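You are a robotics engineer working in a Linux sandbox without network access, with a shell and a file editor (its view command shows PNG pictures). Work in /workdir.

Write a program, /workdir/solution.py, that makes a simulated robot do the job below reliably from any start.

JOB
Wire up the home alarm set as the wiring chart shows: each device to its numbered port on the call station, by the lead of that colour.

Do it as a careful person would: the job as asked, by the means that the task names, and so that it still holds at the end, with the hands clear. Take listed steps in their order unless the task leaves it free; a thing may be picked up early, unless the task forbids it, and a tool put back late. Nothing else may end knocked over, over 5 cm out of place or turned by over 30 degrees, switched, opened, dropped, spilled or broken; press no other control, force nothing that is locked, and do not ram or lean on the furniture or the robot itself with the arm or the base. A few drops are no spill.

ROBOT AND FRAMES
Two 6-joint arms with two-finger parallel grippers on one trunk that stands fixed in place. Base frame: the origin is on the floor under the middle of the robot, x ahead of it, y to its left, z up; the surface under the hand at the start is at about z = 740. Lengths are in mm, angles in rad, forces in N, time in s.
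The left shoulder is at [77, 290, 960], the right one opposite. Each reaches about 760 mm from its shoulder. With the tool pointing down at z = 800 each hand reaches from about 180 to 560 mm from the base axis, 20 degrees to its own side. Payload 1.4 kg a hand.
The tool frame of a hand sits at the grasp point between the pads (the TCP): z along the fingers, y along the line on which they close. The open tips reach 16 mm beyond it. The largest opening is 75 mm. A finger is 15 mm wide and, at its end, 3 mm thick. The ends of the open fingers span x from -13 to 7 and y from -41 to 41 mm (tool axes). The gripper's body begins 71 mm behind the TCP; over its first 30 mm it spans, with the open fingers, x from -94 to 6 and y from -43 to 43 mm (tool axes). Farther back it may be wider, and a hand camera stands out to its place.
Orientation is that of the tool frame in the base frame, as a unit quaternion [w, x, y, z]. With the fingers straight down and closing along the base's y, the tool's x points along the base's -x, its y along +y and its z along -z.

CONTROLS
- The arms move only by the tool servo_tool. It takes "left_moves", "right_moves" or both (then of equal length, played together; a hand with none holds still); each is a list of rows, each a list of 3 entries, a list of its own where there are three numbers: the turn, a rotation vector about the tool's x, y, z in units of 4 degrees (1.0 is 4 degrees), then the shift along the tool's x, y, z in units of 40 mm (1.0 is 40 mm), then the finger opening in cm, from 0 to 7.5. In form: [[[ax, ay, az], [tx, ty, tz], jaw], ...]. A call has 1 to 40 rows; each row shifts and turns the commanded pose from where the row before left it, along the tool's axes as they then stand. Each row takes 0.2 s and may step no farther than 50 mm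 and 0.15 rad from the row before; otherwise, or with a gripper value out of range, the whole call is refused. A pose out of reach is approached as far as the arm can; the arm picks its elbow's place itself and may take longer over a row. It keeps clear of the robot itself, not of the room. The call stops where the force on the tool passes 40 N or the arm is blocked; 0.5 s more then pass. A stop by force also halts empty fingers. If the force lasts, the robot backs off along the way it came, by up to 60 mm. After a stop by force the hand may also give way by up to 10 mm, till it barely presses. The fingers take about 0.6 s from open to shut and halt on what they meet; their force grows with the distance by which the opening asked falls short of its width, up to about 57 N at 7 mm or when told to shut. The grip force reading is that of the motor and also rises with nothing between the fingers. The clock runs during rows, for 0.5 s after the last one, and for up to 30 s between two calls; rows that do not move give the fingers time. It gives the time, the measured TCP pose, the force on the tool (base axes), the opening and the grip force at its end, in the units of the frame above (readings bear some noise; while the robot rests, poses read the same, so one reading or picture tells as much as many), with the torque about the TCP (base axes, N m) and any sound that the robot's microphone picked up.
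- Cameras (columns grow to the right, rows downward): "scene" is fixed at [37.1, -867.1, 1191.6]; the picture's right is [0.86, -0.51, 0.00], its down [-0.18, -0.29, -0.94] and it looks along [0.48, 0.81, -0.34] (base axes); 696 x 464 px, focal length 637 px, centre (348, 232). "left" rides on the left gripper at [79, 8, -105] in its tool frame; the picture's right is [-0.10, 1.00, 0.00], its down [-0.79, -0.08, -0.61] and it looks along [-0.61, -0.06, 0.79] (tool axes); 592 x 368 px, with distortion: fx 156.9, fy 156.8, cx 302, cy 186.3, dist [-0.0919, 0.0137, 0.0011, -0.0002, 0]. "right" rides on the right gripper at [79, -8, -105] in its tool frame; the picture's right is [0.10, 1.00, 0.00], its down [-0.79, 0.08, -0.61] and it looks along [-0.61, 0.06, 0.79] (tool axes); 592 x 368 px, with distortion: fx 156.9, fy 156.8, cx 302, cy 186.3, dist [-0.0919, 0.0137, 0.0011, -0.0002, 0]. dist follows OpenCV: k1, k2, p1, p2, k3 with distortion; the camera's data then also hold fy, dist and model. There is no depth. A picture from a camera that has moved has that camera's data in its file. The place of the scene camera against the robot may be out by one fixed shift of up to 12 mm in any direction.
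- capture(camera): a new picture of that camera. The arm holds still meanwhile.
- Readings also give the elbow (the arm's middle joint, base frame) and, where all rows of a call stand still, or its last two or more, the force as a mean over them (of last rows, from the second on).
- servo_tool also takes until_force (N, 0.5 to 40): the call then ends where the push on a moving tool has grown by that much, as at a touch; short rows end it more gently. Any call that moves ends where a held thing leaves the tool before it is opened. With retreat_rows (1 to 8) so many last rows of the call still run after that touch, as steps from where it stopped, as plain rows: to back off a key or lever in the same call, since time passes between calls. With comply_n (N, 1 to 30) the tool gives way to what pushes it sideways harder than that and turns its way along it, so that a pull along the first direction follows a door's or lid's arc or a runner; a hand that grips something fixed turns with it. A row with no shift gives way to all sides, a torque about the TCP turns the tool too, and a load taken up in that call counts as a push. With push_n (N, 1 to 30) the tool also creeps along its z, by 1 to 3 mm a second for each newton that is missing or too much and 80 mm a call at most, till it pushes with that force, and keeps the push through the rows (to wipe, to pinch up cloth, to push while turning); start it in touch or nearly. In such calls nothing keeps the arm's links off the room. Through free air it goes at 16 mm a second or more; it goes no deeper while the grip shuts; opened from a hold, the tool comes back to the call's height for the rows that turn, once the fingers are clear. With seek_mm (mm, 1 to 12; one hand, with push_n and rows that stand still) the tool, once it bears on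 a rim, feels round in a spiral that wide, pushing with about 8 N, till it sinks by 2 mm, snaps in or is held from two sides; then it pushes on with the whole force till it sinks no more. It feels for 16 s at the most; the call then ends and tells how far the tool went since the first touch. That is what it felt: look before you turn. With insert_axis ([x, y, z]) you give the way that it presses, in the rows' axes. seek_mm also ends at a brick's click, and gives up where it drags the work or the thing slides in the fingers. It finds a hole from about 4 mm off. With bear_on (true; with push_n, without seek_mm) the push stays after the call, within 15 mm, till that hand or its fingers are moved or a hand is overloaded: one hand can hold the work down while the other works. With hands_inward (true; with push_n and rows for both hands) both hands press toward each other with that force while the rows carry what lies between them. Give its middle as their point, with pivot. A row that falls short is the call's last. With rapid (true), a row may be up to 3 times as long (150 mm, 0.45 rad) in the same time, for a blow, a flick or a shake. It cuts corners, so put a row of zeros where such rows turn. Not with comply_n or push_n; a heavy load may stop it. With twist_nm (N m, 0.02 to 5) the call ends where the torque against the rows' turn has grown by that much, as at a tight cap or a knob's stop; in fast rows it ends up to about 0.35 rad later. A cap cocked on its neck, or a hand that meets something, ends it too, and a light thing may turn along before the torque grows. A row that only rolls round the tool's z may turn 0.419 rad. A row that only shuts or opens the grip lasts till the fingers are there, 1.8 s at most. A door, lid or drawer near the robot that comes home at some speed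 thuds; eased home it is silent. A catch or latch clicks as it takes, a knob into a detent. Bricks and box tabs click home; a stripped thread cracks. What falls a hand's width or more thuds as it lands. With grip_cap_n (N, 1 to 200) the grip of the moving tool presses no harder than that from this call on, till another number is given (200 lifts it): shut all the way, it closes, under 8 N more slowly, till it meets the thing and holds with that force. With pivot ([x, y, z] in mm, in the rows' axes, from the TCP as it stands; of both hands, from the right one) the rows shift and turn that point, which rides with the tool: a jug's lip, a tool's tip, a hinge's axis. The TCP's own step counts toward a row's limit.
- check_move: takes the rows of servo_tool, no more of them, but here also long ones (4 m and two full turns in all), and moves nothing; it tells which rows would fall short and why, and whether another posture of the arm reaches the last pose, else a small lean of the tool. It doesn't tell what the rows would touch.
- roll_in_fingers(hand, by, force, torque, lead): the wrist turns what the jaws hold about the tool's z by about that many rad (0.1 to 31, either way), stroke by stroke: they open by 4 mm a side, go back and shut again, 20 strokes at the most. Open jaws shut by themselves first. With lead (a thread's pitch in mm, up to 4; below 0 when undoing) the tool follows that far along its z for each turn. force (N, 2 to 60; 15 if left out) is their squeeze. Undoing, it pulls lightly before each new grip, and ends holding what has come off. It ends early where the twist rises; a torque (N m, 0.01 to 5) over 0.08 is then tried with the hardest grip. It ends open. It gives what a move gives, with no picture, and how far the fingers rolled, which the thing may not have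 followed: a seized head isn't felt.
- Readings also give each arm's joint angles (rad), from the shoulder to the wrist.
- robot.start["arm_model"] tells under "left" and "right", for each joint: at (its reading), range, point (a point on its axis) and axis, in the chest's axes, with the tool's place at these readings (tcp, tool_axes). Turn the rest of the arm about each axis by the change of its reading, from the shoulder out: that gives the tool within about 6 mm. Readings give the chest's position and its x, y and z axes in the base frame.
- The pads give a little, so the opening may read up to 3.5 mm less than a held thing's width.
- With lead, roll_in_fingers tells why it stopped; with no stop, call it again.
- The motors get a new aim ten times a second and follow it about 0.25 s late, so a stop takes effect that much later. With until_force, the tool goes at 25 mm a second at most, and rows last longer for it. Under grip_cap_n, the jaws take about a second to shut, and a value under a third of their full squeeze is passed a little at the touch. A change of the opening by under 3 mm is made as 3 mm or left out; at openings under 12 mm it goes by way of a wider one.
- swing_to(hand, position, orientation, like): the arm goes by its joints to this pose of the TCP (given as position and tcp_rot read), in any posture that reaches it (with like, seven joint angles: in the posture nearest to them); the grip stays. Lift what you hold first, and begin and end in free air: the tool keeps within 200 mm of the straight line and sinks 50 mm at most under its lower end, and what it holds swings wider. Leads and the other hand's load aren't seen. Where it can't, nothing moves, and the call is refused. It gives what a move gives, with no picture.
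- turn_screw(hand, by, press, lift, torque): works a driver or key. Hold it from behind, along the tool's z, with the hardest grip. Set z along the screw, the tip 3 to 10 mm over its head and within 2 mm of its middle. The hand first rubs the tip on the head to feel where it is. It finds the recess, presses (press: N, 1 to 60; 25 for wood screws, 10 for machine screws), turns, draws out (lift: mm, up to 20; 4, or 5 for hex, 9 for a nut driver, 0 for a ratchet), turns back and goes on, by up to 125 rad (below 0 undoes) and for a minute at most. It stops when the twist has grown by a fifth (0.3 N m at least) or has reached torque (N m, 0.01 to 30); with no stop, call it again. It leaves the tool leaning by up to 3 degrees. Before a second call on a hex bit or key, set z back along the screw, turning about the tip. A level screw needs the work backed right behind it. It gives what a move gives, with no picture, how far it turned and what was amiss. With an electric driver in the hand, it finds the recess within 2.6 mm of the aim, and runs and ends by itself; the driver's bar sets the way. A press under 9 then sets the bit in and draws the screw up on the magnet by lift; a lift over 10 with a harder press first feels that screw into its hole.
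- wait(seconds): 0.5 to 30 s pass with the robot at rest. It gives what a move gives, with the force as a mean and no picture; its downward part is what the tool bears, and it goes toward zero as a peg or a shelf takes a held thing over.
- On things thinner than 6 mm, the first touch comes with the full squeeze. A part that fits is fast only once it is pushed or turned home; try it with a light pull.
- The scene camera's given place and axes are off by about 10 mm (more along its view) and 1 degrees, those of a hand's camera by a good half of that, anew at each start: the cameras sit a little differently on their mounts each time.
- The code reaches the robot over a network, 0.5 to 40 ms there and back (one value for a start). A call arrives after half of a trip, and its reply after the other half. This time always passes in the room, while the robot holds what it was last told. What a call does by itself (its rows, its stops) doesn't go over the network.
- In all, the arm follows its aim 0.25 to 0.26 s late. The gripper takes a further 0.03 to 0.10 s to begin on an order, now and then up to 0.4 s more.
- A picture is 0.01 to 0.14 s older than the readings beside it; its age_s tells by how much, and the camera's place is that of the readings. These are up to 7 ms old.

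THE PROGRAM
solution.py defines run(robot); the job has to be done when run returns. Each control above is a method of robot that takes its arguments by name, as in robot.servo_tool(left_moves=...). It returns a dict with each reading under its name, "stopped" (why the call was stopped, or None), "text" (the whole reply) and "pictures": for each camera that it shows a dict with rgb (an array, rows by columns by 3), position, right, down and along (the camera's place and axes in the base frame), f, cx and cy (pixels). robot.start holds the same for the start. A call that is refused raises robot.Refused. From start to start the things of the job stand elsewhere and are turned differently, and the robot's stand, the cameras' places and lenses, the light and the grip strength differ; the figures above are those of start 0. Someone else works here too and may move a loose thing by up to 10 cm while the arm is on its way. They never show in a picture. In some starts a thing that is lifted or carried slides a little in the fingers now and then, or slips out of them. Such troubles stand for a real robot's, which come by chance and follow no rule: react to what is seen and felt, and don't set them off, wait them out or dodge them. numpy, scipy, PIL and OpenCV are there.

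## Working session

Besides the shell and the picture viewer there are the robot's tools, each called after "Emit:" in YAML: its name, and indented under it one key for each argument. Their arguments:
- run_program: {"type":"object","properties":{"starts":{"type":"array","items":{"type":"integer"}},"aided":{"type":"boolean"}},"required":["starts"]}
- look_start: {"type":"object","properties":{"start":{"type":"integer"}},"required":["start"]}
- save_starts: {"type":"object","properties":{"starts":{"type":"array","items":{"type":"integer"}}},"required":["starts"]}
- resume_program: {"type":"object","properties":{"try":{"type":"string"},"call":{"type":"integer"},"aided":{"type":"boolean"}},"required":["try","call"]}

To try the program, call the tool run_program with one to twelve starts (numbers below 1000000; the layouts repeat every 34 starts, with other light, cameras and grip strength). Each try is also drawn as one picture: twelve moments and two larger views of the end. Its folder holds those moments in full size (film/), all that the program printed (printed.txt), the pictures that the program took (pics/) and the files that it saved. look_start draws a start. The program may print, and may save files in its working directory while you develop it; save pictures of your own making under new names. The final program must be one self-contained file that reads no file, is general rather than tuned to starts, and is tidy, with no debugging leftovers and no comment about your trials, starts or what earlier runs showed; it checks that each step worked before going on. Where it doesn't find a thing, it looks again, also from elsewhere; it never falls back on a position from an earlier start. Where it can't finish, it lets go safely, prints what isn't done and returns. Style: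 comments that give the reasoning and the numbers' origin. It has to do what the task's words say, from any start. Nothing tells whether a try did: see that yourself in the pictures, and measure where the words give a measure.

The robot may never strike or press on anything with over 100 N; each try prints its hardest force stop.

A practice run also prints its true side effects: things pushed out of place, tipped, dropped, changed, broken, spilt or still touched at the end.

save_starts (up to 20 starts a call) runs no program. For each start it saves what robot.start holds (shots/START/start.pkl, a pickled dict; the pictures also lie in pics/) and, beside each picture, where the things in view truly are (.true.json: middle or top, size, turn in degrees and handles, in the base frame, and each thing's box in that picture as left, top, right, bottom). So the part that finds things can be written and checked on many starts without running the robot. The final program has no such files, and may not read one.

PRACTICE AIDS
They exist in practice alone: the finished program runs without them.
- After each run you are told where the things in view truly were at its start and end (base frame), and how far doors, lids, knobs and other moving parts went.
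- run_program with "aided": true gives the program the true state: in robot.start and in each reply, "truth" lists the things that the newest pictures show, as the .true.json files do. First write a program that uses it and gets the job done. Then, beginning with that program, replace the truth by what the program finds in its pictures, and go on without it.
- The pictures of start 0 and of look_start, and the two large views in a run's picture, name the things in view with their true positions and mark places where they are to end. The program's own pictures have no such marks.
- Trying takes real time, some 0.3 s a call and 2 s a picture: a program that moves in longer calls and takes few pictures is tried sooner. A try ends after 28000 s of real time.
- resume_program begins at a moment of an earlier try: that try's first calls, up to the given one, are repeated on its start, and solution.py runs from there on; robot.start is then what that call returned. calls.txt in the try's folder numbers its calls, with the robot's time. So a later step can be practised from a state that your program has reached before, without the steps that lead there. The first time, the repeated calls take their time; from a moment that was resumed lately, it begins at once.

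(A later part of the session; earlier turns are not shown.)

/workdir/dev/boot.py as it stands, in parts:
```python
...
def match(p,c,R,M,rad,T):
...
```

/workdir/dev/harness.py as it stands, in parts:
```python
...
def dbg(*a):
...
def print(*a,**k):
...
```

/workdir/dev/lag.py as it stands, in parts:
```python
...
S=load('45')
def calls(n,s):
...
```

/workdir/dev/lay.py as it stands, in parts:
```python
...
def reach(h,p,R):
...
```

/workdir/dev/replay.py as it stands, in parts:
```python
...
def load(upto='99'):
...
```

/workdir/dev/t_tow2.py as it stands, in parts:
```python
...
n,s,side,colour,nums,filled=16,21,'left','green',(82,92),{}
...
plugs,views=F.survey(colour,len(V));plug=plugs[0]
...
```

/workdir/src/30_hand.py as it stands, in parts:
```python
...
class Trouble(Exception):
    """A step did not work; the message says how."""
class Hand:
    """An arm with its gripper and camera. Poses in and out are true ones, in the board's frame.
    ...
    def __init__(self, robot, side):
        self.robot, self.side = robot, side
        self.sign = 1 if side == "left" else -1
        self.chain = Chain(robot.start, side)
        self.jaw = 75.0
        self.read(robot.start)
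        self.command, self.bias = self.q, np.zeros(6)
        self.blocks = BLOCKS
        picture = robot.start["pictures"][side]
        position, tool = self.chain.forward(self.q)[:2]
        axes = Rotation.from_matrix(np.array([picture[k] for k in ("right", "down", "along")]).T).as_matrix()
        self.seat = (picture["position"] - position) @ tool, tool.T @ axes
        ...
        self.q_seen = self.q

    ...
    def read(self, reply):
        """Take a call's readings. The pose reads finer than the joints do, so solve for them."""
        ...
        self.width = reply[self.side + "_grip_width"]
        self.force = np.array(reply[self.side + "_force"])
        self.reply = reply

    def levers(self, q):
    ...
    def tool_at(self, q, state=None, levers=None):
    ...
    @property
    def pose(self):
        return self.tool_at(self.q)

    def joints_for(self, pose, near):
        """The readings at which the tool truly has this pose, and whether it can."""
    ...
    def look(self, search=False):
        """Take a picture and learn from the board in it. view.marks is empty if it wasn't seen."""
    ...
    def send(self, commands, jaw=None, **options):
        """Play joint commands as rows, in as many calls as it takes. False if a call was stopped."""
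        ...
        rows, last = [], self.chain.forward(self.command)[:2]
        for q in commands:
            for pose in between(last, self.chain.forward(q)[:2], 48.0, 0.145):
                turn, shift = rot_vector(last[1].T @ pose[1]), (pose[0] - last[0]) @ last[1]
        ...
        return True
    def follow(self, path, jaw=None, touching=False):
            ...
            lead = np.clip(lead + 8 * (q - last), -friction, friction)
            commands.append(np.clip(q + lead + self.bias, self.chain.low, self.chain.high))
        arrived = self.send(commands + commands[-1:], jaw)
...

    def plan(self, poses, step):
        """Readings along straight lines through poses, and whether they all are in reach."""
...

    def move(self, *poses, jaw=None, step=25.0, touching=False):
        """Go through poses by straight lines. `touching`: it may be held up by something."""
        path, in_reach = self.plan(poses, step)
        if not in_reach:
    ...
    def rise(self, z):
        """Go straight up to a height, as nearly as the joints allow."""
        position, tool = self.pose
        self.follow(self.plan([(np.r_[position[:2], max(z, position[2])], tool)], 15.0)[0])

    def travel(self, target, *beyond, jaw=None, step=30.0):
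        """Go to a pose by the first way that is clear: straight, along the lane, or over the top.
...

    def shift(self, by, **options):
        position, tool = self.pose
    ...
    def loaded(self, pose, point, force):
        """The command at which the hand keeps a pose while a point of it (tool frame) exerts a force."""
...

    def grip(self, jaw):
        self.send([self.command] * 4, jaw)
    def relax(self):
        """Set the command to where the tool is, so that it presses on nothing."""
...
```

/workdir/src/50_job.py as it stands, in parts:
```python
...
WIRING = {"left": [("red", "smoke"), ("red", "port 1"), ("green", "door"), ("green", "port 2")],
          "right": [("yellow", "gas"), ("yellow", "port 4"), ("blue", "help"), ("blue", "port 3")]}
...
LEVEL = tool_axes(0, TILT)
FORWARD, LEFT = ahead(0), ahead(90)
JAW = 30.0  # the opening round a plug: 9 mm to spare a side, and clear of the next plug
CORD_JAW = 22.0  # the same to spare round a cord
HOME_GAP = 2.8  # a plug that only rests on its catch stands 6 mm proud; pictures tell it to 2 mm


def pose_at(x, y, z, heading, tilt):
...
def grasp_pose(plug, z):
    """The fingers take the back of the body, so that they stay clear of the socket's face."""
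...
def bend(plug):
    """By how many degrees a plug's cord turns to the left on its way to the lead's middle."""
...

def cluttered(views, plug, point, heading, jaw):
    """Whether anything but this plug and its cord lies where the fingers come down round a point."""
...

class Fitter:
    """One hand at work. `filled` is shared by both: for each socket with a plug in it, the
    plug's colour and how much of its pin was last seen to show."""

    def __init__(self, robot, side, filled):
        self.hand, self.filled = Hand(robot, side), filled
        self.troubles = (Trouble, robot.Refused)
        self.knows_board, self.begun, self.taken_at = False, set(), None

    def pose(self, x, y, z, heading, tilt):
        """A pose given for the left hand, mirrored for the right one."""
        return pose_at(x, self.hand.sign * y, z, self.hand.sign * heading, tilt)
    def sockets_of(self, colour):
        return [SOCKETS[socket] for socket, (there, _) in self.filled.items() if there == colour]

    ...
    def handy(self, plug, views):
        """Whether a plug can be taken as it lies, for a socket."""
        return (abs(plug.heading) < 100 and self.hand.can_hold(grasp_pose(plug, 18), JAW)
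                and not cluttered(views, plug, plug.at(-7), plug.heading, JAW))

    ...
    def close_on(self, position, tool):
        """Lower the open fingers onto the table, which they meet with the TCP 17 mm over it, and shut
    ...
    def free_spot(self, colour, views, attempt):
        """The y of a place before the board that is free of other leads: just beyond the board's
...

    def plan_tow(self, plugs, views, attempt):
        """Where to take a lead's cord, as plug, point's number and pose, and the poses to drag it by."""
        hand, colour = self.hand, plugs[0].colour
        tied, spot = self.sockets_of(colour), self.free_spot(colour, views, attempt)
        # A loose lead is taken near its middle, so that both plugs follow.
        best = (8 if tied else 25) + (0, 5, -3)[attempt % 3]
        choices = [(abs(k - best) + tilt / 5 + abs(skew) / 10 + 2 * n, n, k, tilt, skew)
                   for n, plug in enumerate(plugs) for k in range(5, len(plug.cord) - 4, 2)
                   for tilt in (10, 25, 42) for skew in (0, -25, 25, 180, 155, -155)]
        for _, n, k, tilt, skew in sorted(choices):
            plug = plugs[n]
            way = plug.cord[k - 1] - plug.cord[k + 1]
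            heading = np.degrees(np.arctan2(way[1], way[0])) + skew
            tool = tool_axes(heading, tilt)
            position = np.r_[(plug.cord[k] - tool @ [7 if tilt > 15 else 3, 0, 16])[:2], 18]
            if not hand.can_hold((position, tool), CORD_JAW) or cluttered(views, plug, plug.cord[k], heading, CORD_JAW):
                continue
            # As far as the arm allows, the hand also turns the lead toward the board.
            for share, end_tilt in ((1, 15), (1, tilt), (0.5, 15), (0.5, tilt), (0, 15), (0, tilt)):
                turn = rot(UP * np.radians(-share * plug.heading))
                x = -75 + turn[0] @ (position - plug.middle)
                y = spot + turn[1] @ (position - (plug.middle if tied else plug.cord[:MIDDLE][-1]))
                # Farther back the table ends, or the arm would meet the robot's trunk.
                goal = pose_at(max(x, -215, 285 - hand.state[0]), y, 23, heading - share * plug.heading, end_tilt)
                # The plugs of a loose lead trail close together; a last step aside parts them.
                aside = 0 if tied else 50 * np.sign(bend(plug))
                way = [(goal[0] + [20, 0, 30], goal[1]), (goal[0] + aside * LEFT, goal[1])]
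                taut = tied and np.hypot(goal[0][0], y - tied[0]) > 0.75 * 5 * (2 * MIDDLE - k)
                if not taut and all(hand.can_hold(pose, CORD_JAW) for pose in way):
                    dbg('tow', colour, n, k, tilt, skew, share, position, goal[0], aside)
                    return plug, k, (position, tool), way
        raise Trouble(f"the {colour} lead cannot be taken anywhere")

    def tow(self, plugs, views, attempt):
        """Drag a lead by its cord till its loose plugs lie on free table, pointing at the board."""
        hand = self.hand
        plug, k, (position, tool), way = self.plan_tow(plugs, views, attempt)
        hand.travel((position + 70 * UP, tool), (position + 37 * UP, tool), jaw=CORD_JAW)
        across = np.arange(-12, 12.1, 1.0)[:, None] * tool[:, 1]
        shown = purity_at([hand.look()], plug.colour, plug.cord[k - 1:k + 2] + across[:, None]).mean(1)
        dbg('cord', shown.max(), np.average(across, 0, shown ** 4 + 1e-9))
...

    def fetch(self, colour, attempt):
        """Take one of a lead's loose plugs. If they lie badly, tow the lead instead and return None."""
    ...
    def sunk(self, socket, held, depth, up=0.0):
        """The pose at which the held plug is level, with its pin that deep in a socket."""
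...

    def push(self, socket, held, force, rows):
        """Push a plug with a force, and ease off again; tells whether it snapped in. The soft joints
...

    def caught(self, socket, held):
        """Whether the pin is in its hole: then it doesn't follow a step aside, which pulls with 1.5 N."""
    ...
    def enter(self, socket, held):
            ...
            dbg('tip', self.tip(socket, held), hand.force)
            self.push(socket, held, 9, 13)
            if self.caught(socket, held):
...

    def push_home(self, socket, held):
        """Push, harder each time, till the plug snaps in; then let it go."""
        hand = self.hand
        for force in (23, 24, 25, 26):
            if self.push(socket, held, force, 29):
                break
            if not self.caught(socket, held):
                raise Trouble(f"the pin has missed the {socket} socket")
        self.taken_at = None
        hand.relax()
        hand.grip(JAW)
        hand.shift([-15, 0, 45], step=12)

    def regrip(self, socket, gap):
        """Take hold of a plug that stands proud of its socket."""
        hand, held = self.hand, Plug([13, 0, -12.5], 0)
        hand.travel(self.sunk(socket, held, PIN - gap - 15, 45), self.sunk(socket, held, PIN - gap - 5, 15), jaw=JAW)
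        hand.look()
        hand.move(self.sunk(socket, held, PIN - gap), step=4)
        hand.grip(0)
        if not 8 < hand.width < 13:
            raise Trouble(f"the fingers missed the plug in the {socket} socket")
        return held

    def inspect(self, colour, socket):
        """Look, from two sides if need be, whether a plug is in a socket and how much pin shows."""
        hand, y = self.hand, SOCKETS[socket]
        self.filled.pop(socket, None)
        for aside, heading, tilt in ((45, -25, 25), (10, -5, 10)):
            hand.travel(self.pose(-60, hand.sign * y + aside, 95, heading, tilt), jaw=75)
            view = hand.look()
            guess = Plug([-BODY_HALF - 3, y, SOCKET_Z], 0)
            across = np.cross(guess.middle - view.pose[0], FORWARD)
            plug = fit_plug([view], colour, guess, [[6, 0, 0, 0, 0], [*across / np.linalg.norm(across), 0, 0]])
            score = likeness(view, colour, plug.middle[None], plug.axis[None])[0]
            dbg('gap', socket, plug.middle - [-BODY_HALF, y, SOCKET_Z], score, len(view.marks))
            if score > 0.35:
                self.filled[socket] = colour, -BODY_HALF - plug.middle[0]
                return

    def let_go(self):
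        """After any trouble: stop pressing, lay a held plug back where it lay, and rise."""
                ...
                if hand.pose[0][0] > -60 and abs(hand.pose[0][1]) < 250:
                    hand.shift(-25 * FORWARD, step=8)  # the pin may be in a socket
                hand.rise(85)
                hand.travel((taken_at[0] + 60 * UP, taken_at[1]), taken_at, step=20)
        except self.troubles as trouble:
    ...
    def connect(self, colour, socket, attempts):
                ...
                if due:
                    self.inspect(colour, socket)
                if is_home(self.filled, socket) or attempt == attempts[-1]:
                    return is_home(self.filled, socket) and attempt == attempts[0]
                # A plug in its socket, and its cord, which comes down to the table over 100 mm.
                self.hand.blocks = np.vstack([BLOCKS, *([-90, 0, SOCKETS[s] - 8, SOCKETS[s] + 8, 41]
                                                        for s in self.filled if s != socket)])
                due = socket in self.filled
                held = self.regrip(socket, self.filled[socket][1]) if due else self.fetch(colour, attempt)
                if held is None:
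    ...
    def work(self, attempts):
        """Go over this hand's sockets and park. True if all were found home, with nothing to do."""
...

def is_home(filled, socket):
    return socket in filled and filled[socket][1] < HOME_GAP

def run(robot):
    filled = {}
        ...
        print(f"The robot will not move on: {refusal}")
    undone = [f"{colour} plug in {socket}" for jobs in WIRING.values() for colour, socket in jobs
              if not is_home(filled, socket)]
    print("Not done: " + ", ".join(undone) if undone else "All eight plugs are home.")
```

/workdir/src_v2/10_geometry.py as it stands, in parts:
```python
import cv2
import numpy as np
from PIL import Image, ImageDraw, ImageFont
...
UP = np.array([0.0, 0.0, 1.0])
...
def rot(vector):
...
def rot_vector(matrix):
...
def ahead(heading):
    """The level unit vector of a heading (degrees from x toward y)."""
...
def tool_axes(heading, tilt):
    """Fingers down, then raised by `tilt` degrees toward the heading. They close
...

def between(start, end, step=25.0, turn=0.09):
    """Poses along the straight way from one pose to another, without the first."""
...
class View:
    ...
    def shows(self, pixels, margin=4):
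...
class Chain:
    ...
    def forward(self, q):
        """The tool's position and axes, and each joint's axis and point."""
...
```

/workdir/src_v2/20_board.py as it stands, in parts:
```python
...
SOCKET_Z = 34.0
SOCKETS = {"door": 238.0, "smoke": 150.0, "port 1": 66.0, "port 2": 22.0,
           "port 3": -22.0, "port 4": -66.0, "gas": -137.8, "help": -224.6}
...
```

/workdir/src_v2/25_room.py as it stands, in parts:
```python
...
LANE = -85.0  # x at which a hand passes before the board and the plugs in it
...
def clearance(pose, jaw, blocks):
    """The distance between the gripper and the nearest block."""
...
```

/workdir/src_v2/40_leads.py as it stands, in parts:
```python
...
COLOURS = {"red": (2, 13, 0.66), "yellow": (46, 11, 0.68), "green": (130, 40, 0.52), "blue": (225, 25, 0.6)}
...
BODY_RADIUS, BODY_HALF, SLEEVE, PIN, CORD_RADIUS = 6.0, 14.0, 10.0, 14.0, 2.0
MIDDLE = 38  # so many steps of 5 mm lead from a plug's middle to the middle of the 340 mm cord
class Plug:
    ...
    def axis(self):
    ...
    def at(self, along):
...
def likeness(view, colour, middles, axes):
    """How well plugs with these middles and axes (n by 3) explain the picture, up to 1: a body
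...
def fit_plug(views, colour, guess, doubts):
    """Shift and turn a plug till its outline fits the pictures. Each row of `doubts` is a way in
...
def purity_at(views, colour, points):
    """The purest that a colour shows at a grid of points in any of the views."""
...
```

```bash
cd /workdir && cat > dev/t_home.py <<'EOF'
import sys,glob,re,pickle;import numpy as np
SOCK={"door": 238.0, "smoke": 150.0, "port 1": 66.0, "port 2": 22.0,"port 3": -22.0, "port 4": -66.0, "gas": -137.8, "help": -224.6}
for n in map(int,sys.argv[1:]):
  for d in sorted(glob.glob('/workdir/runs/%03d_*'%n),key=lambda d:int(d.split('start')[1])):
    D=pickle.load(open(d+'/log.pkl','rb'));L=open(d+'/dbg.txt').read().splitlines();out=[];ev=''
    b=[l for l in L if 'board left' in l][0];bx,by=[float(x) for x in b.split('[')[2].split(']')[0].split()][:2]
    fx=475 if bx<490 else 525;fy=50*round(by/50);last={}
    for l in L:
        m=re.match(r'\[(\d+)\]\s+(.*)',l)
        if not m: continue
        k,t=int(m[1]),m[2]
        if t.startswith('pushed') and not t.startswith('pushed 9'): ev+='S' if t.endswith('True') else 'n'
        if t.startswith('gap'):
            s=t[4:t.index('[')].strip();g=-float(t.split('[')[1].split()[0])
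            T=[x for x in D['log'][k-1]['r'].get('truth',[]) if 'plug' in x['name'] and abs(x['centre'][1]-fy-SOCK[s])<6 and x['centre'][2]>765]
            tr=fx-12-T[0]['centre'][0] if T else None
            if ev or last.get(s)!=tr: out.append(f"{s.replace('port ','p')}:{ev}>{tr if tr is None else int(tr)}({g:.1f})")
            last[s]=tr;ev=''
    print(d.split('start')[1],*out)
    H={}
    for e in D['log']:
        h=e.get('r',{}).get('heard')
        if h: H[str(h)]=H.get(str(h),0)+1
    print('   ',H)
EOF
python dev/t_home.py 22 17
```

```text
4 smoke:nnnn>0(-1.2) p1:S>0(1.1) door:nnnn>0(-0.5) p2:S>0(-0.7) gas:nnnn>0(0.1) p4:S>0(1.6) help:nnnn>0(-0.1) p3:S>0(0.2) door:nnnn>0(0.3)
    {'snap': 8}
8 smoke:nnnn>50(0.6) p1:nnnn>50(-0.5) door:nnnn>56(6.9) door:nnnn>52(2.6) p2:nnnn>50(-1.5) gas:S>50(-0.4) p4:S>50(0.8) help:nnnn>50(1.2) p3:S>50(-0.2)
    {'snap': 7}
19 smoke:nnnn>0(0.4) p1:S>0(-0.6) door:nnnn>6(6.1) door:nnnn>0(-0.1) gas:nnnn>0(0.5) p4:nnnn>0(1.2) help:nnnn>0(0.2) door:>1(-0.0) help:>1(1.3)
    {'snap': 6}
20 smoke:S>0(0.9) p1:S>0(-2.7) door:nnnn>0(0.4) p2:S>0(-2.1) gas:nnnn>5(5.1) gas:nnnn>0(0.2) p4:nnnn>0(1.2) help:nnnn>0(0.4) p3:S>0(-0.2)
    {'snap': 8}
4 smoke:S>0(1.0) p1:S>0(0.3) door:nnn>5(5.3) door:nnn>5(5.8) door:nnn>5(6.1) door:nnn>5(6.3) p2:S>0(-0.6) gas:S>0(1.6) p4:S>0(0.8) help:S>0(-0.2) p3:S>0(0.7) door:>6(7.3) door:nnn>6(8.2) door:nnn>6(7.8) door:nnn>6(8.9) door:nnn>7(8.2) door:nnn>7(9.8) door:nnn>7(9.4) door:nnn>7(9.5) door:nnn>7(8.7) door:nnn>7(10.3) door:nnn>7(9.5) door:nnn>7(7.9) door:nnn>7(8.0) door:nnn>7(9.7) door:nnn>7(8.3)
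    {'snap': 7}
10 smoke:S>0(-0.1) p1:S>0(-0.2) door:S>0(-1.1) p2:nnn>None(2.3) p2:S>0(-0.9) gas:S>0(0.8) p4:S>0(1.3) help:S>0(0.3) p3:S>0(0.7)
    {'snap': 8}
17 smoke:S>0(0.5) p1:S>0(0.1) door:S>0(1.1) p2:nS>0(-0.7) gas:S>0(-0.1) p4:S>0(0.9) help:S>0(0.8) p3:S>0(0.5)
    {'snap': 8}
19 smoke:S>0(0.4) p1:S>0(0.6) door:S>0(0.5) gas:S>0(0.1) p4:S>0(1.5) help:S>0(0.9) p3:nS>0(0.1) door:>1(3.0) door:nnn>0(0.0) p2:nS>0(-1.0)
    {'snap': 8}
20 smoke:S>0(0.3) p1:n>None(3.0) p1:S>0(-0.1) door:S>0(1.1) p2:nnn>None(2.9) gas:S>0(0.6) p4:S>0(2.2) help:S>0(0.5) p3:S>0(0.9)
    {'snap': 7}
21 smoke:S>0(0.0) p1:S>0(1.0) door:S>0(1.1) p2:S>0(-2.4) gas:S>0(0.2) p4:S>0(0.9) help:S>0(-1.2) p3:S>0(-1.0)
    {'snap': 8}
```

```bash
cd /workdir && python - <<'EOF'
import pickle,glob,re
for d in sorted(glob.glob('runs/022_*')):
    D=pickle.load(open(d+'/log.pkl','rb'));L=open(d+'/dbg.txt').read().splitlines();o=[]
    for l in L:
        m=re.match(r'\[(\d+)\]\s+(.*)',l)
        if not m: continue
        k,t=int(m[1]),m[2]
        if t.startswith('pushed') and not t.startswith('pushed 9'):
            es=D['log'][k-2:k];n=[len(e['kw'].get('left_moves',e['kw'].get('right_moves',[]))) for e in es]
            if n[0]<40: es=es[1:];n=n[1:]
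            st=[re.search(r'row (\d+)',str(e['r']['stopped'])) for e in es]
            o.append('%s%s%s'%(sum(n),'S' if any(e['r'].get('heard') for e in es) else '',''.join('b'+s[1] for s in st if s)))
        if t.startswith('gap') and o and o[-1][-1]!='|': o.append(t[4:t.index('[')]+'|')
    print(d[-7:],*o)
EOF
```

```text
start19 42S 42 42 42 smoke | 38S port 1 | 43 43 40b13 40b11 door | 43 43S 40b27 40b15 door | 42S 42 42 42 gas | 42S 42 42 43 port 4 | 43S 43 40b13 40b11 help |
start20 38S smoke | 36S port 1 | 42S 42 42 42 door | 36S port 2 | 42 42 43 43 gas | 42S 42 42 42 gas | 42S 42 42 42 port 4 | 43S 43 40b14 40b11 help | 38S port 3 |
_start4 42S 42 42 42 smoke | 36S port 1 | 42S 42 42 42 door | 36S port 2 | 42S 42 42 43 gas | 38S port 4 | 43 43S 40b13 40b11 help | 38S port 3 | 42 42 42 43 door |
_start8 43S 43 40b26 40b11 smoke | 42S 42 42 43 port 1 | 40b13 40b11 40b11 40b10 door | 40b28 40b11 40b11 40b11 door | 42S 42 43 43 port 2 | 38S gas | 36S port 4 | 42S 42 42 42 help | 36S port 3 |
```

```bash
cd /workdir && cat > dev/t_blk2.py <<'EOF'
import sys,re;sys.path.insert(0,'dev')
from lag import *
np.set_printoptions(precision=0)
O=[]
for a in sys.argv[1:]:
    n,s=map(int,a.split(':'))
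    for c in calls(n,s):
        if len(c['cmd'])<30 or c['r'][c['side']+'_grip_width']>14 or c['r'][c['side']+'_position'][2]>800: continue
        H=c['H'];p,R=H.chain.forward(c['q'])[:2];F=[H.chain.forward(q)[:2] for q in c['cmd']]
        d=np.array([np.linalg.norm(a-p) for a,b in F]);an=np.array([np.linalg.norm(S.rot_vector(R.T@b)) for a,b in F]);lag=np.abs(c['cmd']-c['q'])
        if d.max()<80: continue
        m=re.search(r'row (\d+)',str(c['r']['stopped']));r=int(m[1]) if m else len(d)-1
        O.append((bool(m),lag[:r+1,3].max(),'%d:%d %s r%d d %.0f/%.0f ang %.0f/%.0f'%(s,c['k'],'STOP' if m else 'ok  ',r,d[:r+1].max(),d[r],1000*an[:r+1].max(),1000*an[r]),1000*lag[:r+1].max(0),str(c['r']['stopped'])[20:150] if m else ''))
O.sort(key=lambda o:(o[0],o[1]))
ok=[o for o in O if not o[0]];st=[o for o in O if o[0]]
for o in ok[:3]+ok[-7:]+st[:9]: print(*o[2:4])
print(st[0][4])
EOF
python dev/t_blk2.py 22:4 22:8 22:19 22:20; grep held runs/022_start8/dbg.txt
```

```text
20:165 ok   r36 d 157/9 ang 557/24 [135.  69.  98. 327. 334.  22.]
8:366 ok   r36 d 156/7 ang 559/27 [122.  63. 100. 349. 307.  24.]
20:74 ok   r36 d 161/8 ang 576/26 [123.  62. 107. 360. 317.  25.]
19:46 ok   r40 d 213/73 ang 730/232 [ 62.  69. 152. 517. 193.  43.]
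4:264 ok   r40 d 211/97 ang 733/324 [ 66.  63. 152. 518. 231.  45.]
20:210 ok   r40 d 213/101 ang 720/332 [ 56.  62. 154. 521. 119.  45.]
19:138 ok   r40 d 214/101 ang 718/325 [ 48.  60. 153. 521. 110.  47.]
8:98 ok   r40 d 212/97 ang 741/327 [ 76.  61. 152. 521. 248.  43.]
8:56 ok   r40 d 217/102 ang 734/333 [ 48.  62. 152. 531. 156.  48.]
19:271 ok   r40 d 215/75 ang 753/255 [ 63.  61. 150. 537. 249.  38.]
20:321 STOP r14 d 210/210 ang 708/708 [ 54.  57. 138. 521.  73.  48.]
19:160 STOP r27 d 221/213 ang 734/711 [ 44.  65. 161. 523. 119.  40.]
19:376 STOP r13 d 224/216 ang 744/723 [ 44.  52. 168. 525. 124.  44.]
8:159 STOP r28 d 213/207 ang 716/693 [ 16.  55. 146. 529.  64.  16.]
19:162 STOP r15 d 226/225 ang 749/743 [ 48.  59. 164. 530. 123.  39.]
19:141 STOP r13 d 220/220 ang 739/739 [ 42.  51. 159. 531. 122.  33.]
4:371 STOP r13 d 223/215 ang 747/722 [ 43.  59. 158. 531. 113.  45.]
8:61 STOP r11 d 221/220 ang 763/763 [ 47.  49. 162. 534. 185.  40.]
19:143 STOP r11 d 223/223 ang 755/755 [ 52.  53. 166. 534. 125.  45.]
ight hand): the arm was blocked; the commanded pose is now the measured one
[40] held [  9.   -0.  -10.8] -0.77 10.4
[76] held [ 10.5  -0.  -11.2] -0.57 10.3
[129] held [ 10.7  -0.  -11.1] -0.52 10.4
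[180] held [  9.1  -0.  -11.6] -0.91 10.3
[241] held [ 10.6  -0.  -11.2] -0.79 10.3
[272] held [ 12.8  -0.  -11. ] -0.19 10.3
[315] held [ 12.1  -0.  -11.4] -0.53 10.4
[353] held [ 12.2  -0.  -11.1] -0.46 10.4
```

```bash
cd /workdir && grep -E 'survey|tow|cord|TROUBLE|held' runs/022_start19/dbg.txt | sed -n 5,19p | cut -c1-150;  grep -E 'survey|tow|cord|TROUBLE|held' runs/022_start19/dbg.txt | awk -F'[][]' '$2>315 && $2<420' | cut -c1-150; python dev/m.py 4 h 22:19 84 95 98 104 113 170 177 183 320 349 386 405
```

```text
[84] survey green 2 [(array([181., 305.]), 38, 0.73, 44)]
[84] tow green 0 33 42 0 0.5 [ 37.3 305.3  18. ] [-188.   322.7   23. ] -50.0
[86] cord 0.99 [0.9 0.  0. ]
[90] cord width 0.4
[91] TROUBLE the left hand has no clear way to [-168.  323.   53.]
[98] survey green 2 [(array([182., 306.]), 36, 0.73, 44)]
[98] tow green 0 33 42 0 0 [ 37.3 307.2  18. ] [-188.   358.4   23. ] -50.0
[100] cord 1.01 [ 0.3 -0.   0. ]
[104] cord width 1.2
[113] survey green 2 [(array([-49., 350.]), 52, 1.0, 44), (array([-14., 308.]), 51, 0.99, 44)]
[120] held [ 11.9   0.  -11.1] -0.34 10.1
[170] survey green 1 [(array([ -6., 305.]), 86, 0.87, 44)]
[170] tow green 0 27 25 0 0 [-91.7 279.7  18. ] [-161.   312.9   23. ] 0
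[172] cord 0.98 [-1.9 -1.2  0. ]
[176] cord width 2.0
[320] survey blue 2 [(array([ 205., -444.]), -35, 0.97, 44), (array([ 236., -402.]), -35, 0.83, 44)]
[320] tow blue 1 27 10 0 1 [  92.6 -370.    18. ] [-196.7 -356.8   23. ] -50.0
[320] TROUBLE the right hand has no clear way to [  93. -370.   88.]
[327] survey blue 2 [(array([ 206., -445.]), -35, 0.94, 44), (array([ 236., -403.]), -36, 0.83, 44)]
[327] tow blue 1 29 10 0 1 [  85.8 -364.9   18. ] [-196.8 -394.5   23. ] -50.0
[327] TROUBLE the right hand has no clear way to [  86. -365.   88.]
[334] survey blue 2 [(array([ 206., -445.]), -35, 0.91, 44), (array([ 238., -403.]), -35, 0.84, 44)]
[334] tow blue 1 27 10 0 1 [  93.7 -371.3   18. ] [-197.  -314.7   23. ] -50.0
[334] TROUBLE the right hand has no clear way to [  94. -371.   88.]
[341] survey blue 2 [(array([ 207., -445.]), -35, 0.95, 44), (array([ 237., -402.]), -33, 0.86, 44)]
[341] tow blue 1 27 10 0 1 [  94.  -371.4   18. ] [-197.1 -355.1   23. ] -50.0
[341] TROUBLE the right hand has no clear way to [  94. -371.   88.]
[350] survey blue 3 [(array([ 206., -445.]), -35, 0.95, 44), (array([ 238., -403.]), -33, 0.84, 44)]
[357] held [ 10.3  -0.  -12.1] -0.76 10.1
[386] survey blue 1 [(array([   7., -299.]), -77, 0.92, 26)]
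[386] TROUBLE the blue lead cannot be taken anywhere
[391] survey blue 1 [(array([   7., -299.]), -76, 0.94, 26)]
[391] TROUBLE the blue lead cannot be taken anywhere
[398] survey blue 2 [(array([   7., -299.]), -77, 0.97, 44)]
[398] TROUBLE the blue lead cannot be taken anywhere
[405] survey blue 2 [(array([   6., -298.]), -76, 0.98, 44)]
[405] tow blue 0 33 25 155 0 [ -76.5 -187.5   18. ] [-157.8 -213.9   23. ] 0
[407] cord 1.0 [-1.1 -0.3  0. ]
[411] cord width 2.0
[413] TROUBLE the right hand did not get to its place
```

View /workdir/view/m.png

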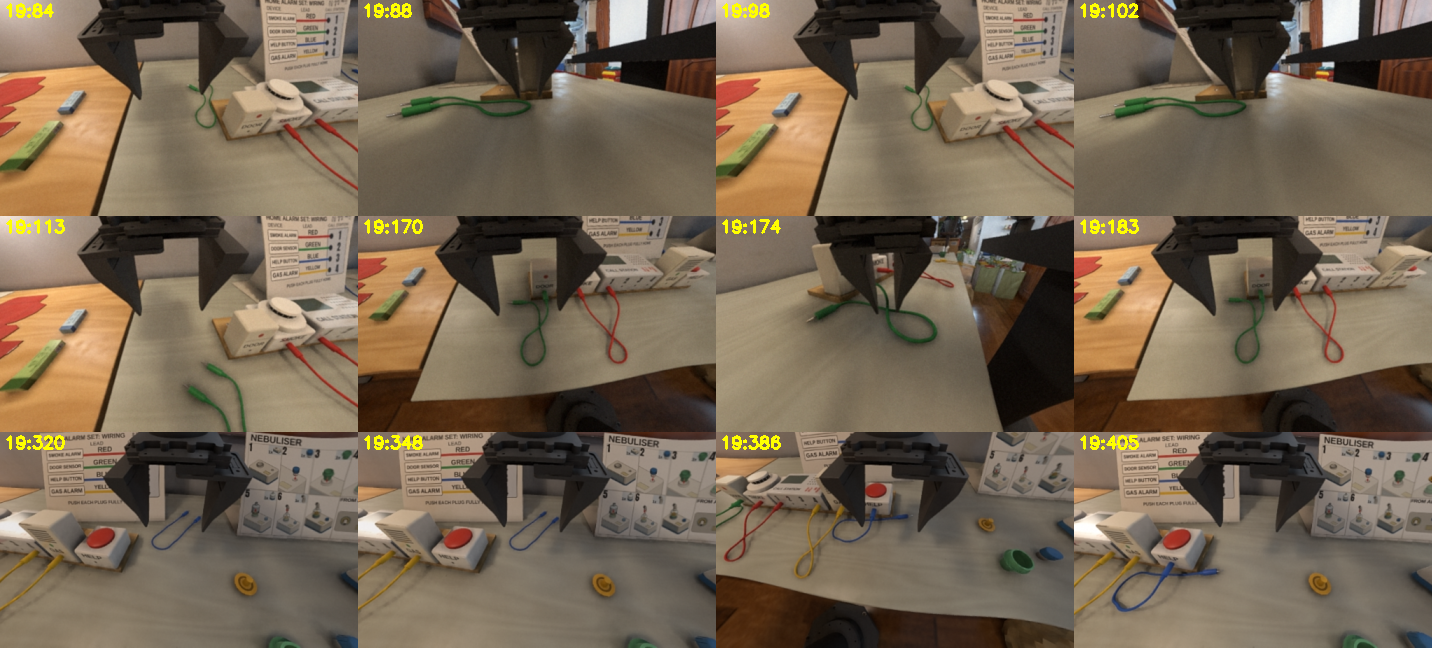

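```bash
cd /workdir && cat > dev/t_lean.py <<'EOF'
import sys;sys.path.insert(0,'dev')
from replay import *
S=load();S.dbg=lambda *a:None
D=pickle.load(open('runs/022_start8/log.pkl','rb'))
held=S.Plug([11,0,-11.3],0)
for side,socks in(('left',('door','smoke','port 1','port 2')),('right',('help','gas','port 4'))):
    F=S.Fitter(type('R',(),dict(start=D['start'],Refused=Exception))(),side,{});H=F.hand
    for s in socks:
        for bx,by in((475,-100),(475,0),(475,100),(525,-100),(525,0),(525,100)):
            if bx==525 and s not in('door','smoke'):continue
            H.state[:3]=bx,by,740;o=[]
            for lean in(-30,-20,0,20,30):
                tool=S.rot(S.FORWARD*np.radians(lean))@S.LEVEL
                pose=np.array([14,S.SOCKETS[s],34])-tool@(held.at(28)@S.LEVEL),tool
                q,ok=H.joints_for(pose,H.q);lag=H.loaded(pose,held.middle@S.LEVEL,S.FORWARD)-q
                back=(pose[0]+[-59,0,45],tool)
                o.append('%2.0f %2.0f%s'%(1000*np.abs(lag[3:]).max(),S.clearance(pose,30,S.BLOCKS),' ' if ok and H.joints_for(back,q)[1] else '!'))
            print('%-6s'%s,bx,'%4d'%by,' | '.join(o),'  q3 %.2f'%q[3])
EOF
python dev/t_lean.py
```

```text
door   475 -100 18 10  | 19 10  | 19 10  | 17  7  | 16  2    q3 -0.01
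door   475    0 19 10  | 20 10  | 21 10  | 19  7  | 18  2    q3 -0.37
door   475  100 18 10  | 20 10  | 21 10  | 20  7  | 19  2    q3 -0.62
door   525 -100 18 10  | 19 10  | 20 10  | 18  7  | 17  2    q3 0.02
door   525    0 19 10  | 20 10  | 21 10  | 20  7  | 18  2    q3 -0.30
door   525  100 18 10  | 20 10  | 21 10  | 20  7  | 19  2    q3 -0.51
smoke  475 -100 16  2  | 17  9  | 17 10  | 15 10  | 14 10    q3 0.35
smoke  475    0 18  2  | 19  9  | 19 10  | 18 10  | 16 10    q3 -0.06
smoke  475  100 19  2  | 20  9  | 21 10  | 19 10  | 18 10    q3 -0.40
smoke  525 -100 17  2  | 18  9  | 18 10  | 16 10  | 15 10    q3 0.37
smoke  525    0 18  2  | 19  9  | 20 10  | 18 10  | 17 10    q3 -0.03
smoke  525  100 19  2  | 20  9  | 21 10  | 20 10  | 18 10    q3 -0.33
port 1 475 -100 14  2  | 15  7  | 15 10  | 14 10  | 12 10    q3 0.77
port 1 475    0 16  2  | 17  7  | 17 10  | 16 10  | 14 10    q3 0.28
port 1 475  100 18  2  | 19  7  | 20 10  | 18 10  | 16 10    q3 -0.12
port 2 475 -100 13  2  | 14 10  | 14 10  | 13 10  | 12 10!   q3 1.22
port 2 475    0 15  2  | 16 10  | 16 10  | 15 10  | 14 10    q3 0.48
port 2 475  100 18  2  | 18 10  | 19 10  | 17 10  | 16 10    q3 0.05
help   475 -100 19  0  | 20  0  | 21  8  | 20 10  | 18 10    q3 -0.48
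help   475    0 18  0  | 19  0  | 21  8  | 20 10  | 19 10    q3 -0.68
help   475  100 16  0  | 17  0  | 19  8  | 19 10  | 18 10    q3 -0.71
gas    475 -100 18  8  | 19  3  | 21  7  | 20  3  | 19  8    q3 -0.66
gas    475    0 16  8  | 17  3  | 19  7  | 19  3  | 18  8    q3 -0.72
gas    475  100 14  8  | 15  3  | 17  7  | 17  3  | 16  8    q3 -0.63
port 4 475 -100 16 10  | 18 10  | 20  7  | 19  0  | 18  0    q3 -0.72
port 4 475    0 14 10  | 16 10  | 17  7  | 17  0  | 16  0    q3 -0.67
port 4 475  100 12 10  | 14 10  | 15  7  | 15  0  | 14  0    q3 -0.51
```

```bash
cd /workdir && python - <<'EOF'
def sub(a,b):
    global s
    assert s.count(a)==1,(s.count(a),a)
    s=s.replace(a,b)
def cut(a,b,new):
    global s
    i=s.index(a);j=s.index(b,i);s=s[:i]+new+s[j:]
p='src/10_geometry.py';s=open(p).read()
sub('import cv2\n','import functools\nimport itertools\n\nimport cv2\n')
open(p,'w').write(s)

p='src/30_hand.py';s=open(p).read()
sub('''        self.jaw = 75.0
''','''        self.jaw, self.heard = 75.0, ""
''')
sub('''        self.force = np.array(reply[self.side + "_force"])
        self.reply = reply
''','''        self.force = np.array(reply[self.side + "_force"])  # DEV
        self.heard += reply.get("heard") or ""
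        self.reply = reply
''')
cut('    def plan(','    def move(','''    def plan(self, q, poses, step):
        """Readings from q along straight lines through poses, and whether these all are in reach."""
        path, in_reach = [q], True
        for last, target in zip([self.tool_at(q), *poses], poses):
            for pose in between(last, target, step):
                q, reached = self.joints_for(pose, path[-1])
                path.append(q)
            in_reach &= reached
        return path[1:], in_reach

''')
sub('self.plan(poses, step)','self.plan(self.q, poses, step)')
sub('self.plan([(np.r_','self.plan(self.q, [(np.r_')
cut('    def travel(','    def shift(','''    def route(self, q, target, jaw):
        """The first clear way from readings q to a pose (straight, along the lane, or over the top),
        and the readings at its end. None if there is none."""
        start = self.tool_at(q)
        room = max(0, min(17, *(clearance(pose, jaw, self.blocks) for pose in (start, target))) - 2)
        for x, z in ((np.inf, 0), (LANE, 0), (np.inf, 160), (LANE, 160)):
            way = [(np.array([min(p[0], x), p[1], max(p[2], z)]), tool) for p, tool in (start, target)]
            way = [pose for pose, end in zip(way, (start, target)) if np.any(pose[0] != end[0])] + [target]
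            path, in_reach = self.plan(q, way, 20.0)
            if in_reach and all(clearance(self.tool_at(q), jaw, self.blocks) > room for q in path):
                return way, path[-1]
        return None

    def travel(self, target, *beyond, jaw=None, step=30.0):
        """Go to a pose by a clear way, and straight on through the poses `beyond` it."""
        route = self.route(self.q, target, max(self.width, jaw or 0))
        if route is None:
            raise Trouble(f"the {self.side} hand has no clear way to {np.round(target[0])}")
        self.move(*route[0], *beyond, jaw=jaw, step=step)

    def can_visit(self, poses, jaw):
        """Whether clear ways lead from here through these poses, one after the other."""
        route = None, self.q
        for pose in poses:
            route = route and self.route(route[1], pose, jaw)
        return bool(route)

    def can_hold(self, pose, jaw):
        """Whether a pose is clear of things and in reach, with 15 mm to spare for corrections."""
        shifted = [raised(pose, 45, -15), raised(pose, 0, 15)]
        return clearance(pose, jaw, self.blocks) > 8 and all(self.joints_for(p, self.q)[1] for p in shifted)

''')
open(p,'w').write(s)

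p='src/10_geometry.py';s=open(p).read()
sub('def between(','''def raised(pose, up, forward=0.0):
    return pose[0] + [forward, 0, up], pose[1]


def between(''')
open(p,'w').write(s)

p='src/50_job.py';s=open(p).read()
sub('''CORD_JAW = 22.0  # the same to spare round a cord
HOME_GAP = 2.8  # a plug that only rests on its catch stands 6 mm proud; pictures tell it to 2 mm
''','''CORD_JAW = 22.0  # the same to spare round a cord
HOME_GAP = 3.5  # a plug that only rests on its catch stands 6 mm proud; pictures tell it to 2 mm
''')
cut('def cluttered(','class Fitter','''def cluttered(views, plug, k, heading, jaw):
    """Whether anything but that stretch of lead lies where the fingers come down round point k of a cord."""
    along, aside = np.mgrid[-12:13:2.0, -jaw / 2 - 5:jaw / 2 + 6:2.0]
    points = np.r_[plug.cord[k, :2], 3] + along[..., None] * ahead(heading) + aside[..., None] * ahead(heading + 90)
    own = np.vstack([plug.at(10), plug.at(5), plug.cord])
    widths = np.where(np.arange(len(own)) < 7, 11, 8)  # radius of body and cord, and 5 mm of blur
    stretch = slice(max(0, k - 6), k + 11)
    foreign = np.all(np.linalg.norm(points[:, :, None] - own[stretch], axis=3) > widths[stretch], 2)
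    return any(np.sum((purity_at(views, colour, points) > 0.4) & (foreign | (colour != plug.colour))) > 3
               for colour in COLOURS)


''')
cut('class Fitter','    def pose(self','''class Fitter:
    """One hand at work. `filled` is shared by both: the colour of the plug in each socket that has one."""

    def __init__(self, robot, side, filled):
        self.hand, self.filled = Hand(robot, side), filled
        self.troubles = (Trouble, robot.Refused)
        self.knows_board, self.taken_at = False, None
        # Sockets that a plug was brought to, where it was heard to snap, and where it was then seen home.
        self.begun, self.snapped, self.home = set(), set(), set()

''')
sub('''for socket, (there, _) in self.filled.items() if there == colour]''','''for socket, there in self.filled.items() if there == colour]''')
sub('''        return (abs(plug.heading) < 100 and self.hand.can_hold(grasp_pose(plug, 18), JAW)
                and not cluttered(views, plug, plug.at(-7), plug.heading, JAW))''','''        return (abs(plug.heading) < 100 and not cluttered(views, plug, 1, plug.heading, JAW)
                and self.hand.can_hold(grasp_pose(plug, 18), JAW)
                and self.hand.can_visit([grasp_pose(plug, 120), grasp_pose(plug, 18)], JAW))''')
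cut('    def plan_tow(','    def fetch(','''    def plan_tow(self, plugs, views, attempt):
        """The best way to tow a lead that the arm can go: the plug, the number of the point on its
        cord, the opening, the pose to take it in, and the poses to drag it by."""
        hand, colour = self.hand, plugs[0].colour
        tied, spot = self.sockets_of(colour), self.free_spot(colour, views, attempt)
        # A loose lead is taken near its middle, so that both plugs follow; a tied one near its plug.
        best = (5 if tied else 25) + (0, 5, -3)[attempt % 3]

        @functools.cache
        def grasp(n, k, tilt, skew):
            plug, jaw = plugs[n], JAW if k < 5 else CORD_JAW
            way = plug.cord[k - 1] - plug.cord[k + 1]
            heading = np.degrees(np.arctan2(way[1], way[0])) + skew
            tool = tool_axes(heading, tilt)
            # The fingers' end meets the cord: its middle if they are upright, else its lower corner.
            pose = np.r_[(plug.cord[k] - tool @ [min(7, tilt / 3), 0, 16])[:2], 18], tool
            if (hand.can_hold(pose, jaw) and not cluttered(views, plug, k, heading, jaw)
                    and hand.can_visit([raised(pose, 70), pose], jaw)):
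                return pose, heading, jaw
            return None

        def cost(choice):
            """In steps along the cord. `share` is how much of the turn toward the board the hand makes."""
            n, k, tilt, skew, share, aside = choice
            return (abs(k - best) + 2 * n + abs(tilt - 10) / 5 + abs(skew) / 10
                    + (1 - share) * (1 + abs(plugs[n].heading) / 3) + (50 - aside) / 8)

        # The plugs of a loose lead trail close together; a last step aside parts them.
        choices = itertools.product(range(len(plugs)), range(1, MIDDLE + 2, 2), (0, 10, 25, 42),
                                    (0, -25, 25, 180, 155, -155), (1, 0.5, 0), (0,) if tied else (50, 0))
        for n, k, tilt, skew, share, aside in sorted(choices, key=cost):
            plug = plugs[n]
            if k > len(plug.cord) - 5 or (k < 5 and skew % 180) or not grasp(n, k, tilt, skew):
                continue
            pose, heading, jaw = grasp(n, k, tilt, skew)
            turn = rot(UP * np.radians(-share * plug.heading))
            # Farther back the table ends, or the arm would meet the robot's trunk.
            x = max(-75 + turn[0] @ (pose[0] - plug.middle), -215, 285 - hand.state[0])
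            y = spot + turn[1] @ (pose[0] - (plug.middle if tied else plug.cord[:MIDDLE][-1]))
            if tied and np.hypot(x, y - tied[0]) > 0.75 * 5 * (2 * MIDDLE - k):
                continue  # the cord would be taut
            way = [pose_at(*place, heading - share * plug.heading, min(tilt, 15))
                   for place in ((x + 20, y, 53), (x, y + aside * np.sign(bend(plug)), 23))]
            if hand.can_hold(way[1], jaw) and hand.can_visit([raised(pose, 70), raised(pose, 34), *way], jaw):
                dbg('tow', colour, n, k, tilt, skew, share, aside, pose[0], way[1][0])
                return plug, k, jaw, pose, way
        raise Trouble(f"the {colour} lead cannot be taken anywhere")

    def tow(self, plugs, views, attempt):
        """Drag a lead till its loose plugs lie on free table, pointing at the board."""
        hand = self.hand
        plug, k, jaw, pose, way = self.plan_tow(plugs, views, attempt)
        hand.travel(raised(pose, 70), raised(pose, 37), jaw=jaw)
        across = np.arange(-12, 12.1, 1.0)[:, None] * pose[1][:, 1]
        shown = purity_at([hand.look()], plug.colour, plug.cord[k - 1:k + 2] + across[:, None]).mean(1)
        dbg('cord', shown.max(), np.average(across, 0, shown ** 4 + 1e-9))
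        if shown.max() < 0.4:
            raise Trouble(f"the {plug.colour} cord is no longer where it was seen")
        self.close_on(pose[0] + np.average(across, 0, shown ** 4), pose[1])
        dbg('cord width', hand.width)
        hand.rise(52)
        hand.travel(*way, step=12)
        hand.look()  # DEV
        hand.grip(jaw)
        hand.rise(85)

''')
cut('    def push(self','    def caught(','''    def push(self, held, most, rows):
        """Push a plug forward with a force, or what the wrist can give, and ease off again. The soft
        joints are wound up by as much as that force bends them. A few newtons across the pin jam it,
        and friction hides them, so the force is swept to and fro: sideways, and along the fingers,
        which costs the wrist nothing."""
        hand = self.hand
        pose, point = hand.pose, held.middle @ LEVEL
        # The robot calls itself blocked when a wrist joint lags by 0.52 rad.
        force = min(most, 0.48 / np.abs(hand.winding(point, FORWARD)).max())
        ramp = [share * FORWARD for share in np.linspace(0.05, 1, int(force / 4) + 2)[:-1]]
        swept = [FORWARD + (0.2 - 0.3 * np.cos(2 * angle + 1)) * pose[1][:, 2] + 0.1 * np.sin(3 * angle) * LEFT
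                 for angle in np.linspace(0, 2 * np.pi, rows)]
        hand.send([hand.q + hand.bias + hand.winding(point, force * way) for way in ramp[1:] + swept + ramp[::-1]])
        dbg('pushed', most, force, hand.pose[0] - pose[0], hand.force, "snap" in hand.heard)

''')
sub('self.push(socket, held, 9, 13)','self.push(held, 8, 13)')
cut('    def push_home(','    def let_go(','''    def push_home(self, socket, held):
        """Push till the plug snaps in, which takes 22 to 25 N, but three times at most; then let it go."""
        hand = self.hand
        hand.heard = ""
        for _ in range(3):
            self.push(held, 26, 25)
            if "snap" in hand.heard:
                self.snapped.add(socket)
                break
            if not self.caught(socket, held):
                raise Trouble(f"the pin has missed the {socket} socket")
        self.taken_at = None
        hand.relax()
        hand.grip(JAW)
        hand.move(raised(hand.pose, 45, -15), step=12)

    def regrip(self, socket, gap):
        """Take hold of a plug that stands proud of its socket. Up here the camera clears the table
        with the fingers 9 degrees flatter, and so the wrist can push a fifth harder."""
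        hand, held = self.hand, Plug([13.5, 0, -9], 0, -9)
        pose = self.sunk(socket, held, PIN - gap)
        hand.travel(raised(pose, 45, -15), raised(pose, 18, -5), jaw=JAW)
        hand.look()
        hand.move(pose, step=4)
        hand.grip(0)
        if not 8 < hand.width < 13:
            raise Trouble(f"the fingers missed the plug in the {socket} socket")
        return held

    def inspect(self, colour, socket):
        """Look, from two places if need be, whether a plug is in a socket. Returns how much pin shows."""
        hand, y = self.hand, SOCKETS[socket]
        self.home.discard(socket)
        for aside, heading, tilt in ((45, -25, 25), (10, -5, 10)):
            hand.travel(self.pose(-60, hand.sign * y + aside, 95, heading, tilt), jaw=75)
            view = hand.look()
            guess = Plug([-BODY_HALF - 3, y, SOCKET_Z], 0)
            across = np.cross(guess.middle - view.pose[0], FORWARD)
            plug = fit_plug([view], colour, guess, [[6, 0, 0, 0, 0], [*across / np.linalg.norm(across), 0, 0]])
            score = likeness(view, colour, plug.middle[None], plug.axis[None])[0]
            dbg('gap', socket, plug.middle - [-BODY_HALF, y, SOCKET_Z], score, len(view.marks))
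            if score > 0.35:
                self.filled[socket], gap = colour, -BODY_HALF - plug.middle[0]
                if gap < HOME_GAP and socket in self.snapped:
                    self.home.add(socket)
                return gap
        self.filled.pop(socket, None)
        self.snapped.discard(socket)
        return None

''')
sub('hand.shift(-25 * FORWARD, step=8)','hand.move(raised(hand.pose, 0, -25), step=8)')
sub('hand.travel((taken_at[0] + 60 * UP, taken_at[1]), taken_at, step=20)','hand.travel(raised(taken_at, 60), taken_at, step=20)')
sub('''                if due:
                    self.inspect(colour, socket)
                if is_home(self.filled, socket) or attempt == attempts[-1]:
                    return is_home(self.filled, socket) and attempt == attempts[0]
''','''                gap = self.inspect(colour, socket) if due else None
                if socket in self.home or attempt == attempts[-1]:
                    return socket in self.home and attempt == attempts[0]
''')
sub('''                due = socket in self.filled
                held = self.regrip(socket, self.filled[socket][1]) if due else''','''                due = gap is not None
                held = self.regrip(socket, gap) if due else''')
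cut('def is_home(','def run(','')
sub('''    undone = [f"{colour} plug in {socket}" for jobs in WIRING.values() for colour, socket in jobs
              if not is_home(filled, socket)]''','''    undone = [f"{colour} plug in {socket}" for fitter in fitters for colour, socket in WIRING[fitter.hand.side]
              if socket not in fitter.home]''')
open(p,'w').write(s)

p='src/30_hand.py';s=open(p).read()
cut('    def shift(','    def grip(','''    def winding(self, point, force):
        """How far the joints' commands must lead them for a point of the tool to exert a force."""
        position, tool, axes, points = self.chain.forward(self.q)
        torques = np.cross(axes, position + tool @ point - points) @ (rot(UP * self.state[3]) @ force) / 1000
        return torques / self.STIFFNESS

''')
sub('''        for q in commands:
            for pose in between(''','''        for q in np.clip(commands, self.chain.low, self.chain.high):
            for pose in between(''')
sub('''commands.append(np.clip(q + lead + self.bias, self.chain.low, self.chain.high))''','''commands.append(q + lead + self.bias)''')
open(p,'w').write(s)
for p in('dev/sum.py','dev/t_home.py'):
    s=open(p).read().replace("'pushed 9'","'pushed 8'");open(p,'w').write(s)
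EOF
grep -n "shift(\|loaded" src/*.py; python build.py dev; cat dev/t_tow2.py | cut -c1-220; python --version
```

```text
1214 lines
import sys;sys.path.insert(0,'dev')
from replay import *
S=load();S.dbg=print;np.set_printoptions(precision=0)
n,s,side,colour,nums,filled=16,21,'left','green',(82,92),{}
D=loadrun(n,s);V=[]
for H,v in looks(S,D,side):
    if nums[0]<=v.e['num']<=nums[1]:V.append(v)
    if v.e['num']>=nums[1]:break
Fake.Refused=KeyError
F=S.Fitter(Fake(D['start']),side,filled);F.hand=H
H.travel=lambda *a,**k:None;it=iter(V*4);H.look=lambda:next(it)
plugs,views=F.survey(colour,len(V));plug=plugs[0]
print([len(v.marks) for v in V])
for k in range(27,42,2):
    way = plug.cord[k - 1] - plug.cord[k + 1];h=np.degrees(np.arctan2(way[1], way[0]));o=[]
    for tilt in (10,42):
        for skew in (0,-25,25,180,155,-155):
            tool=S.tool_axes(h+skew,tilt);position = np.r_[(plug.cord[k] - tool @ [7 if tilt > 15 else 3, 0, 16])[:2], 18]
            o.append('%3.0f%s%s'%(S.clearance((position,tool),22,H.blocks),'R' if H.joints_for((position,tool),H.q)[1] else '-','C' if S.cluttered(views,plug,plug.cord[k],h+skew,22) else ' '))
    print(k,plug.cord[k][:2],round(h),*o)
F.plan_tow(plugs,views,0)
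Python 3.13.15
```

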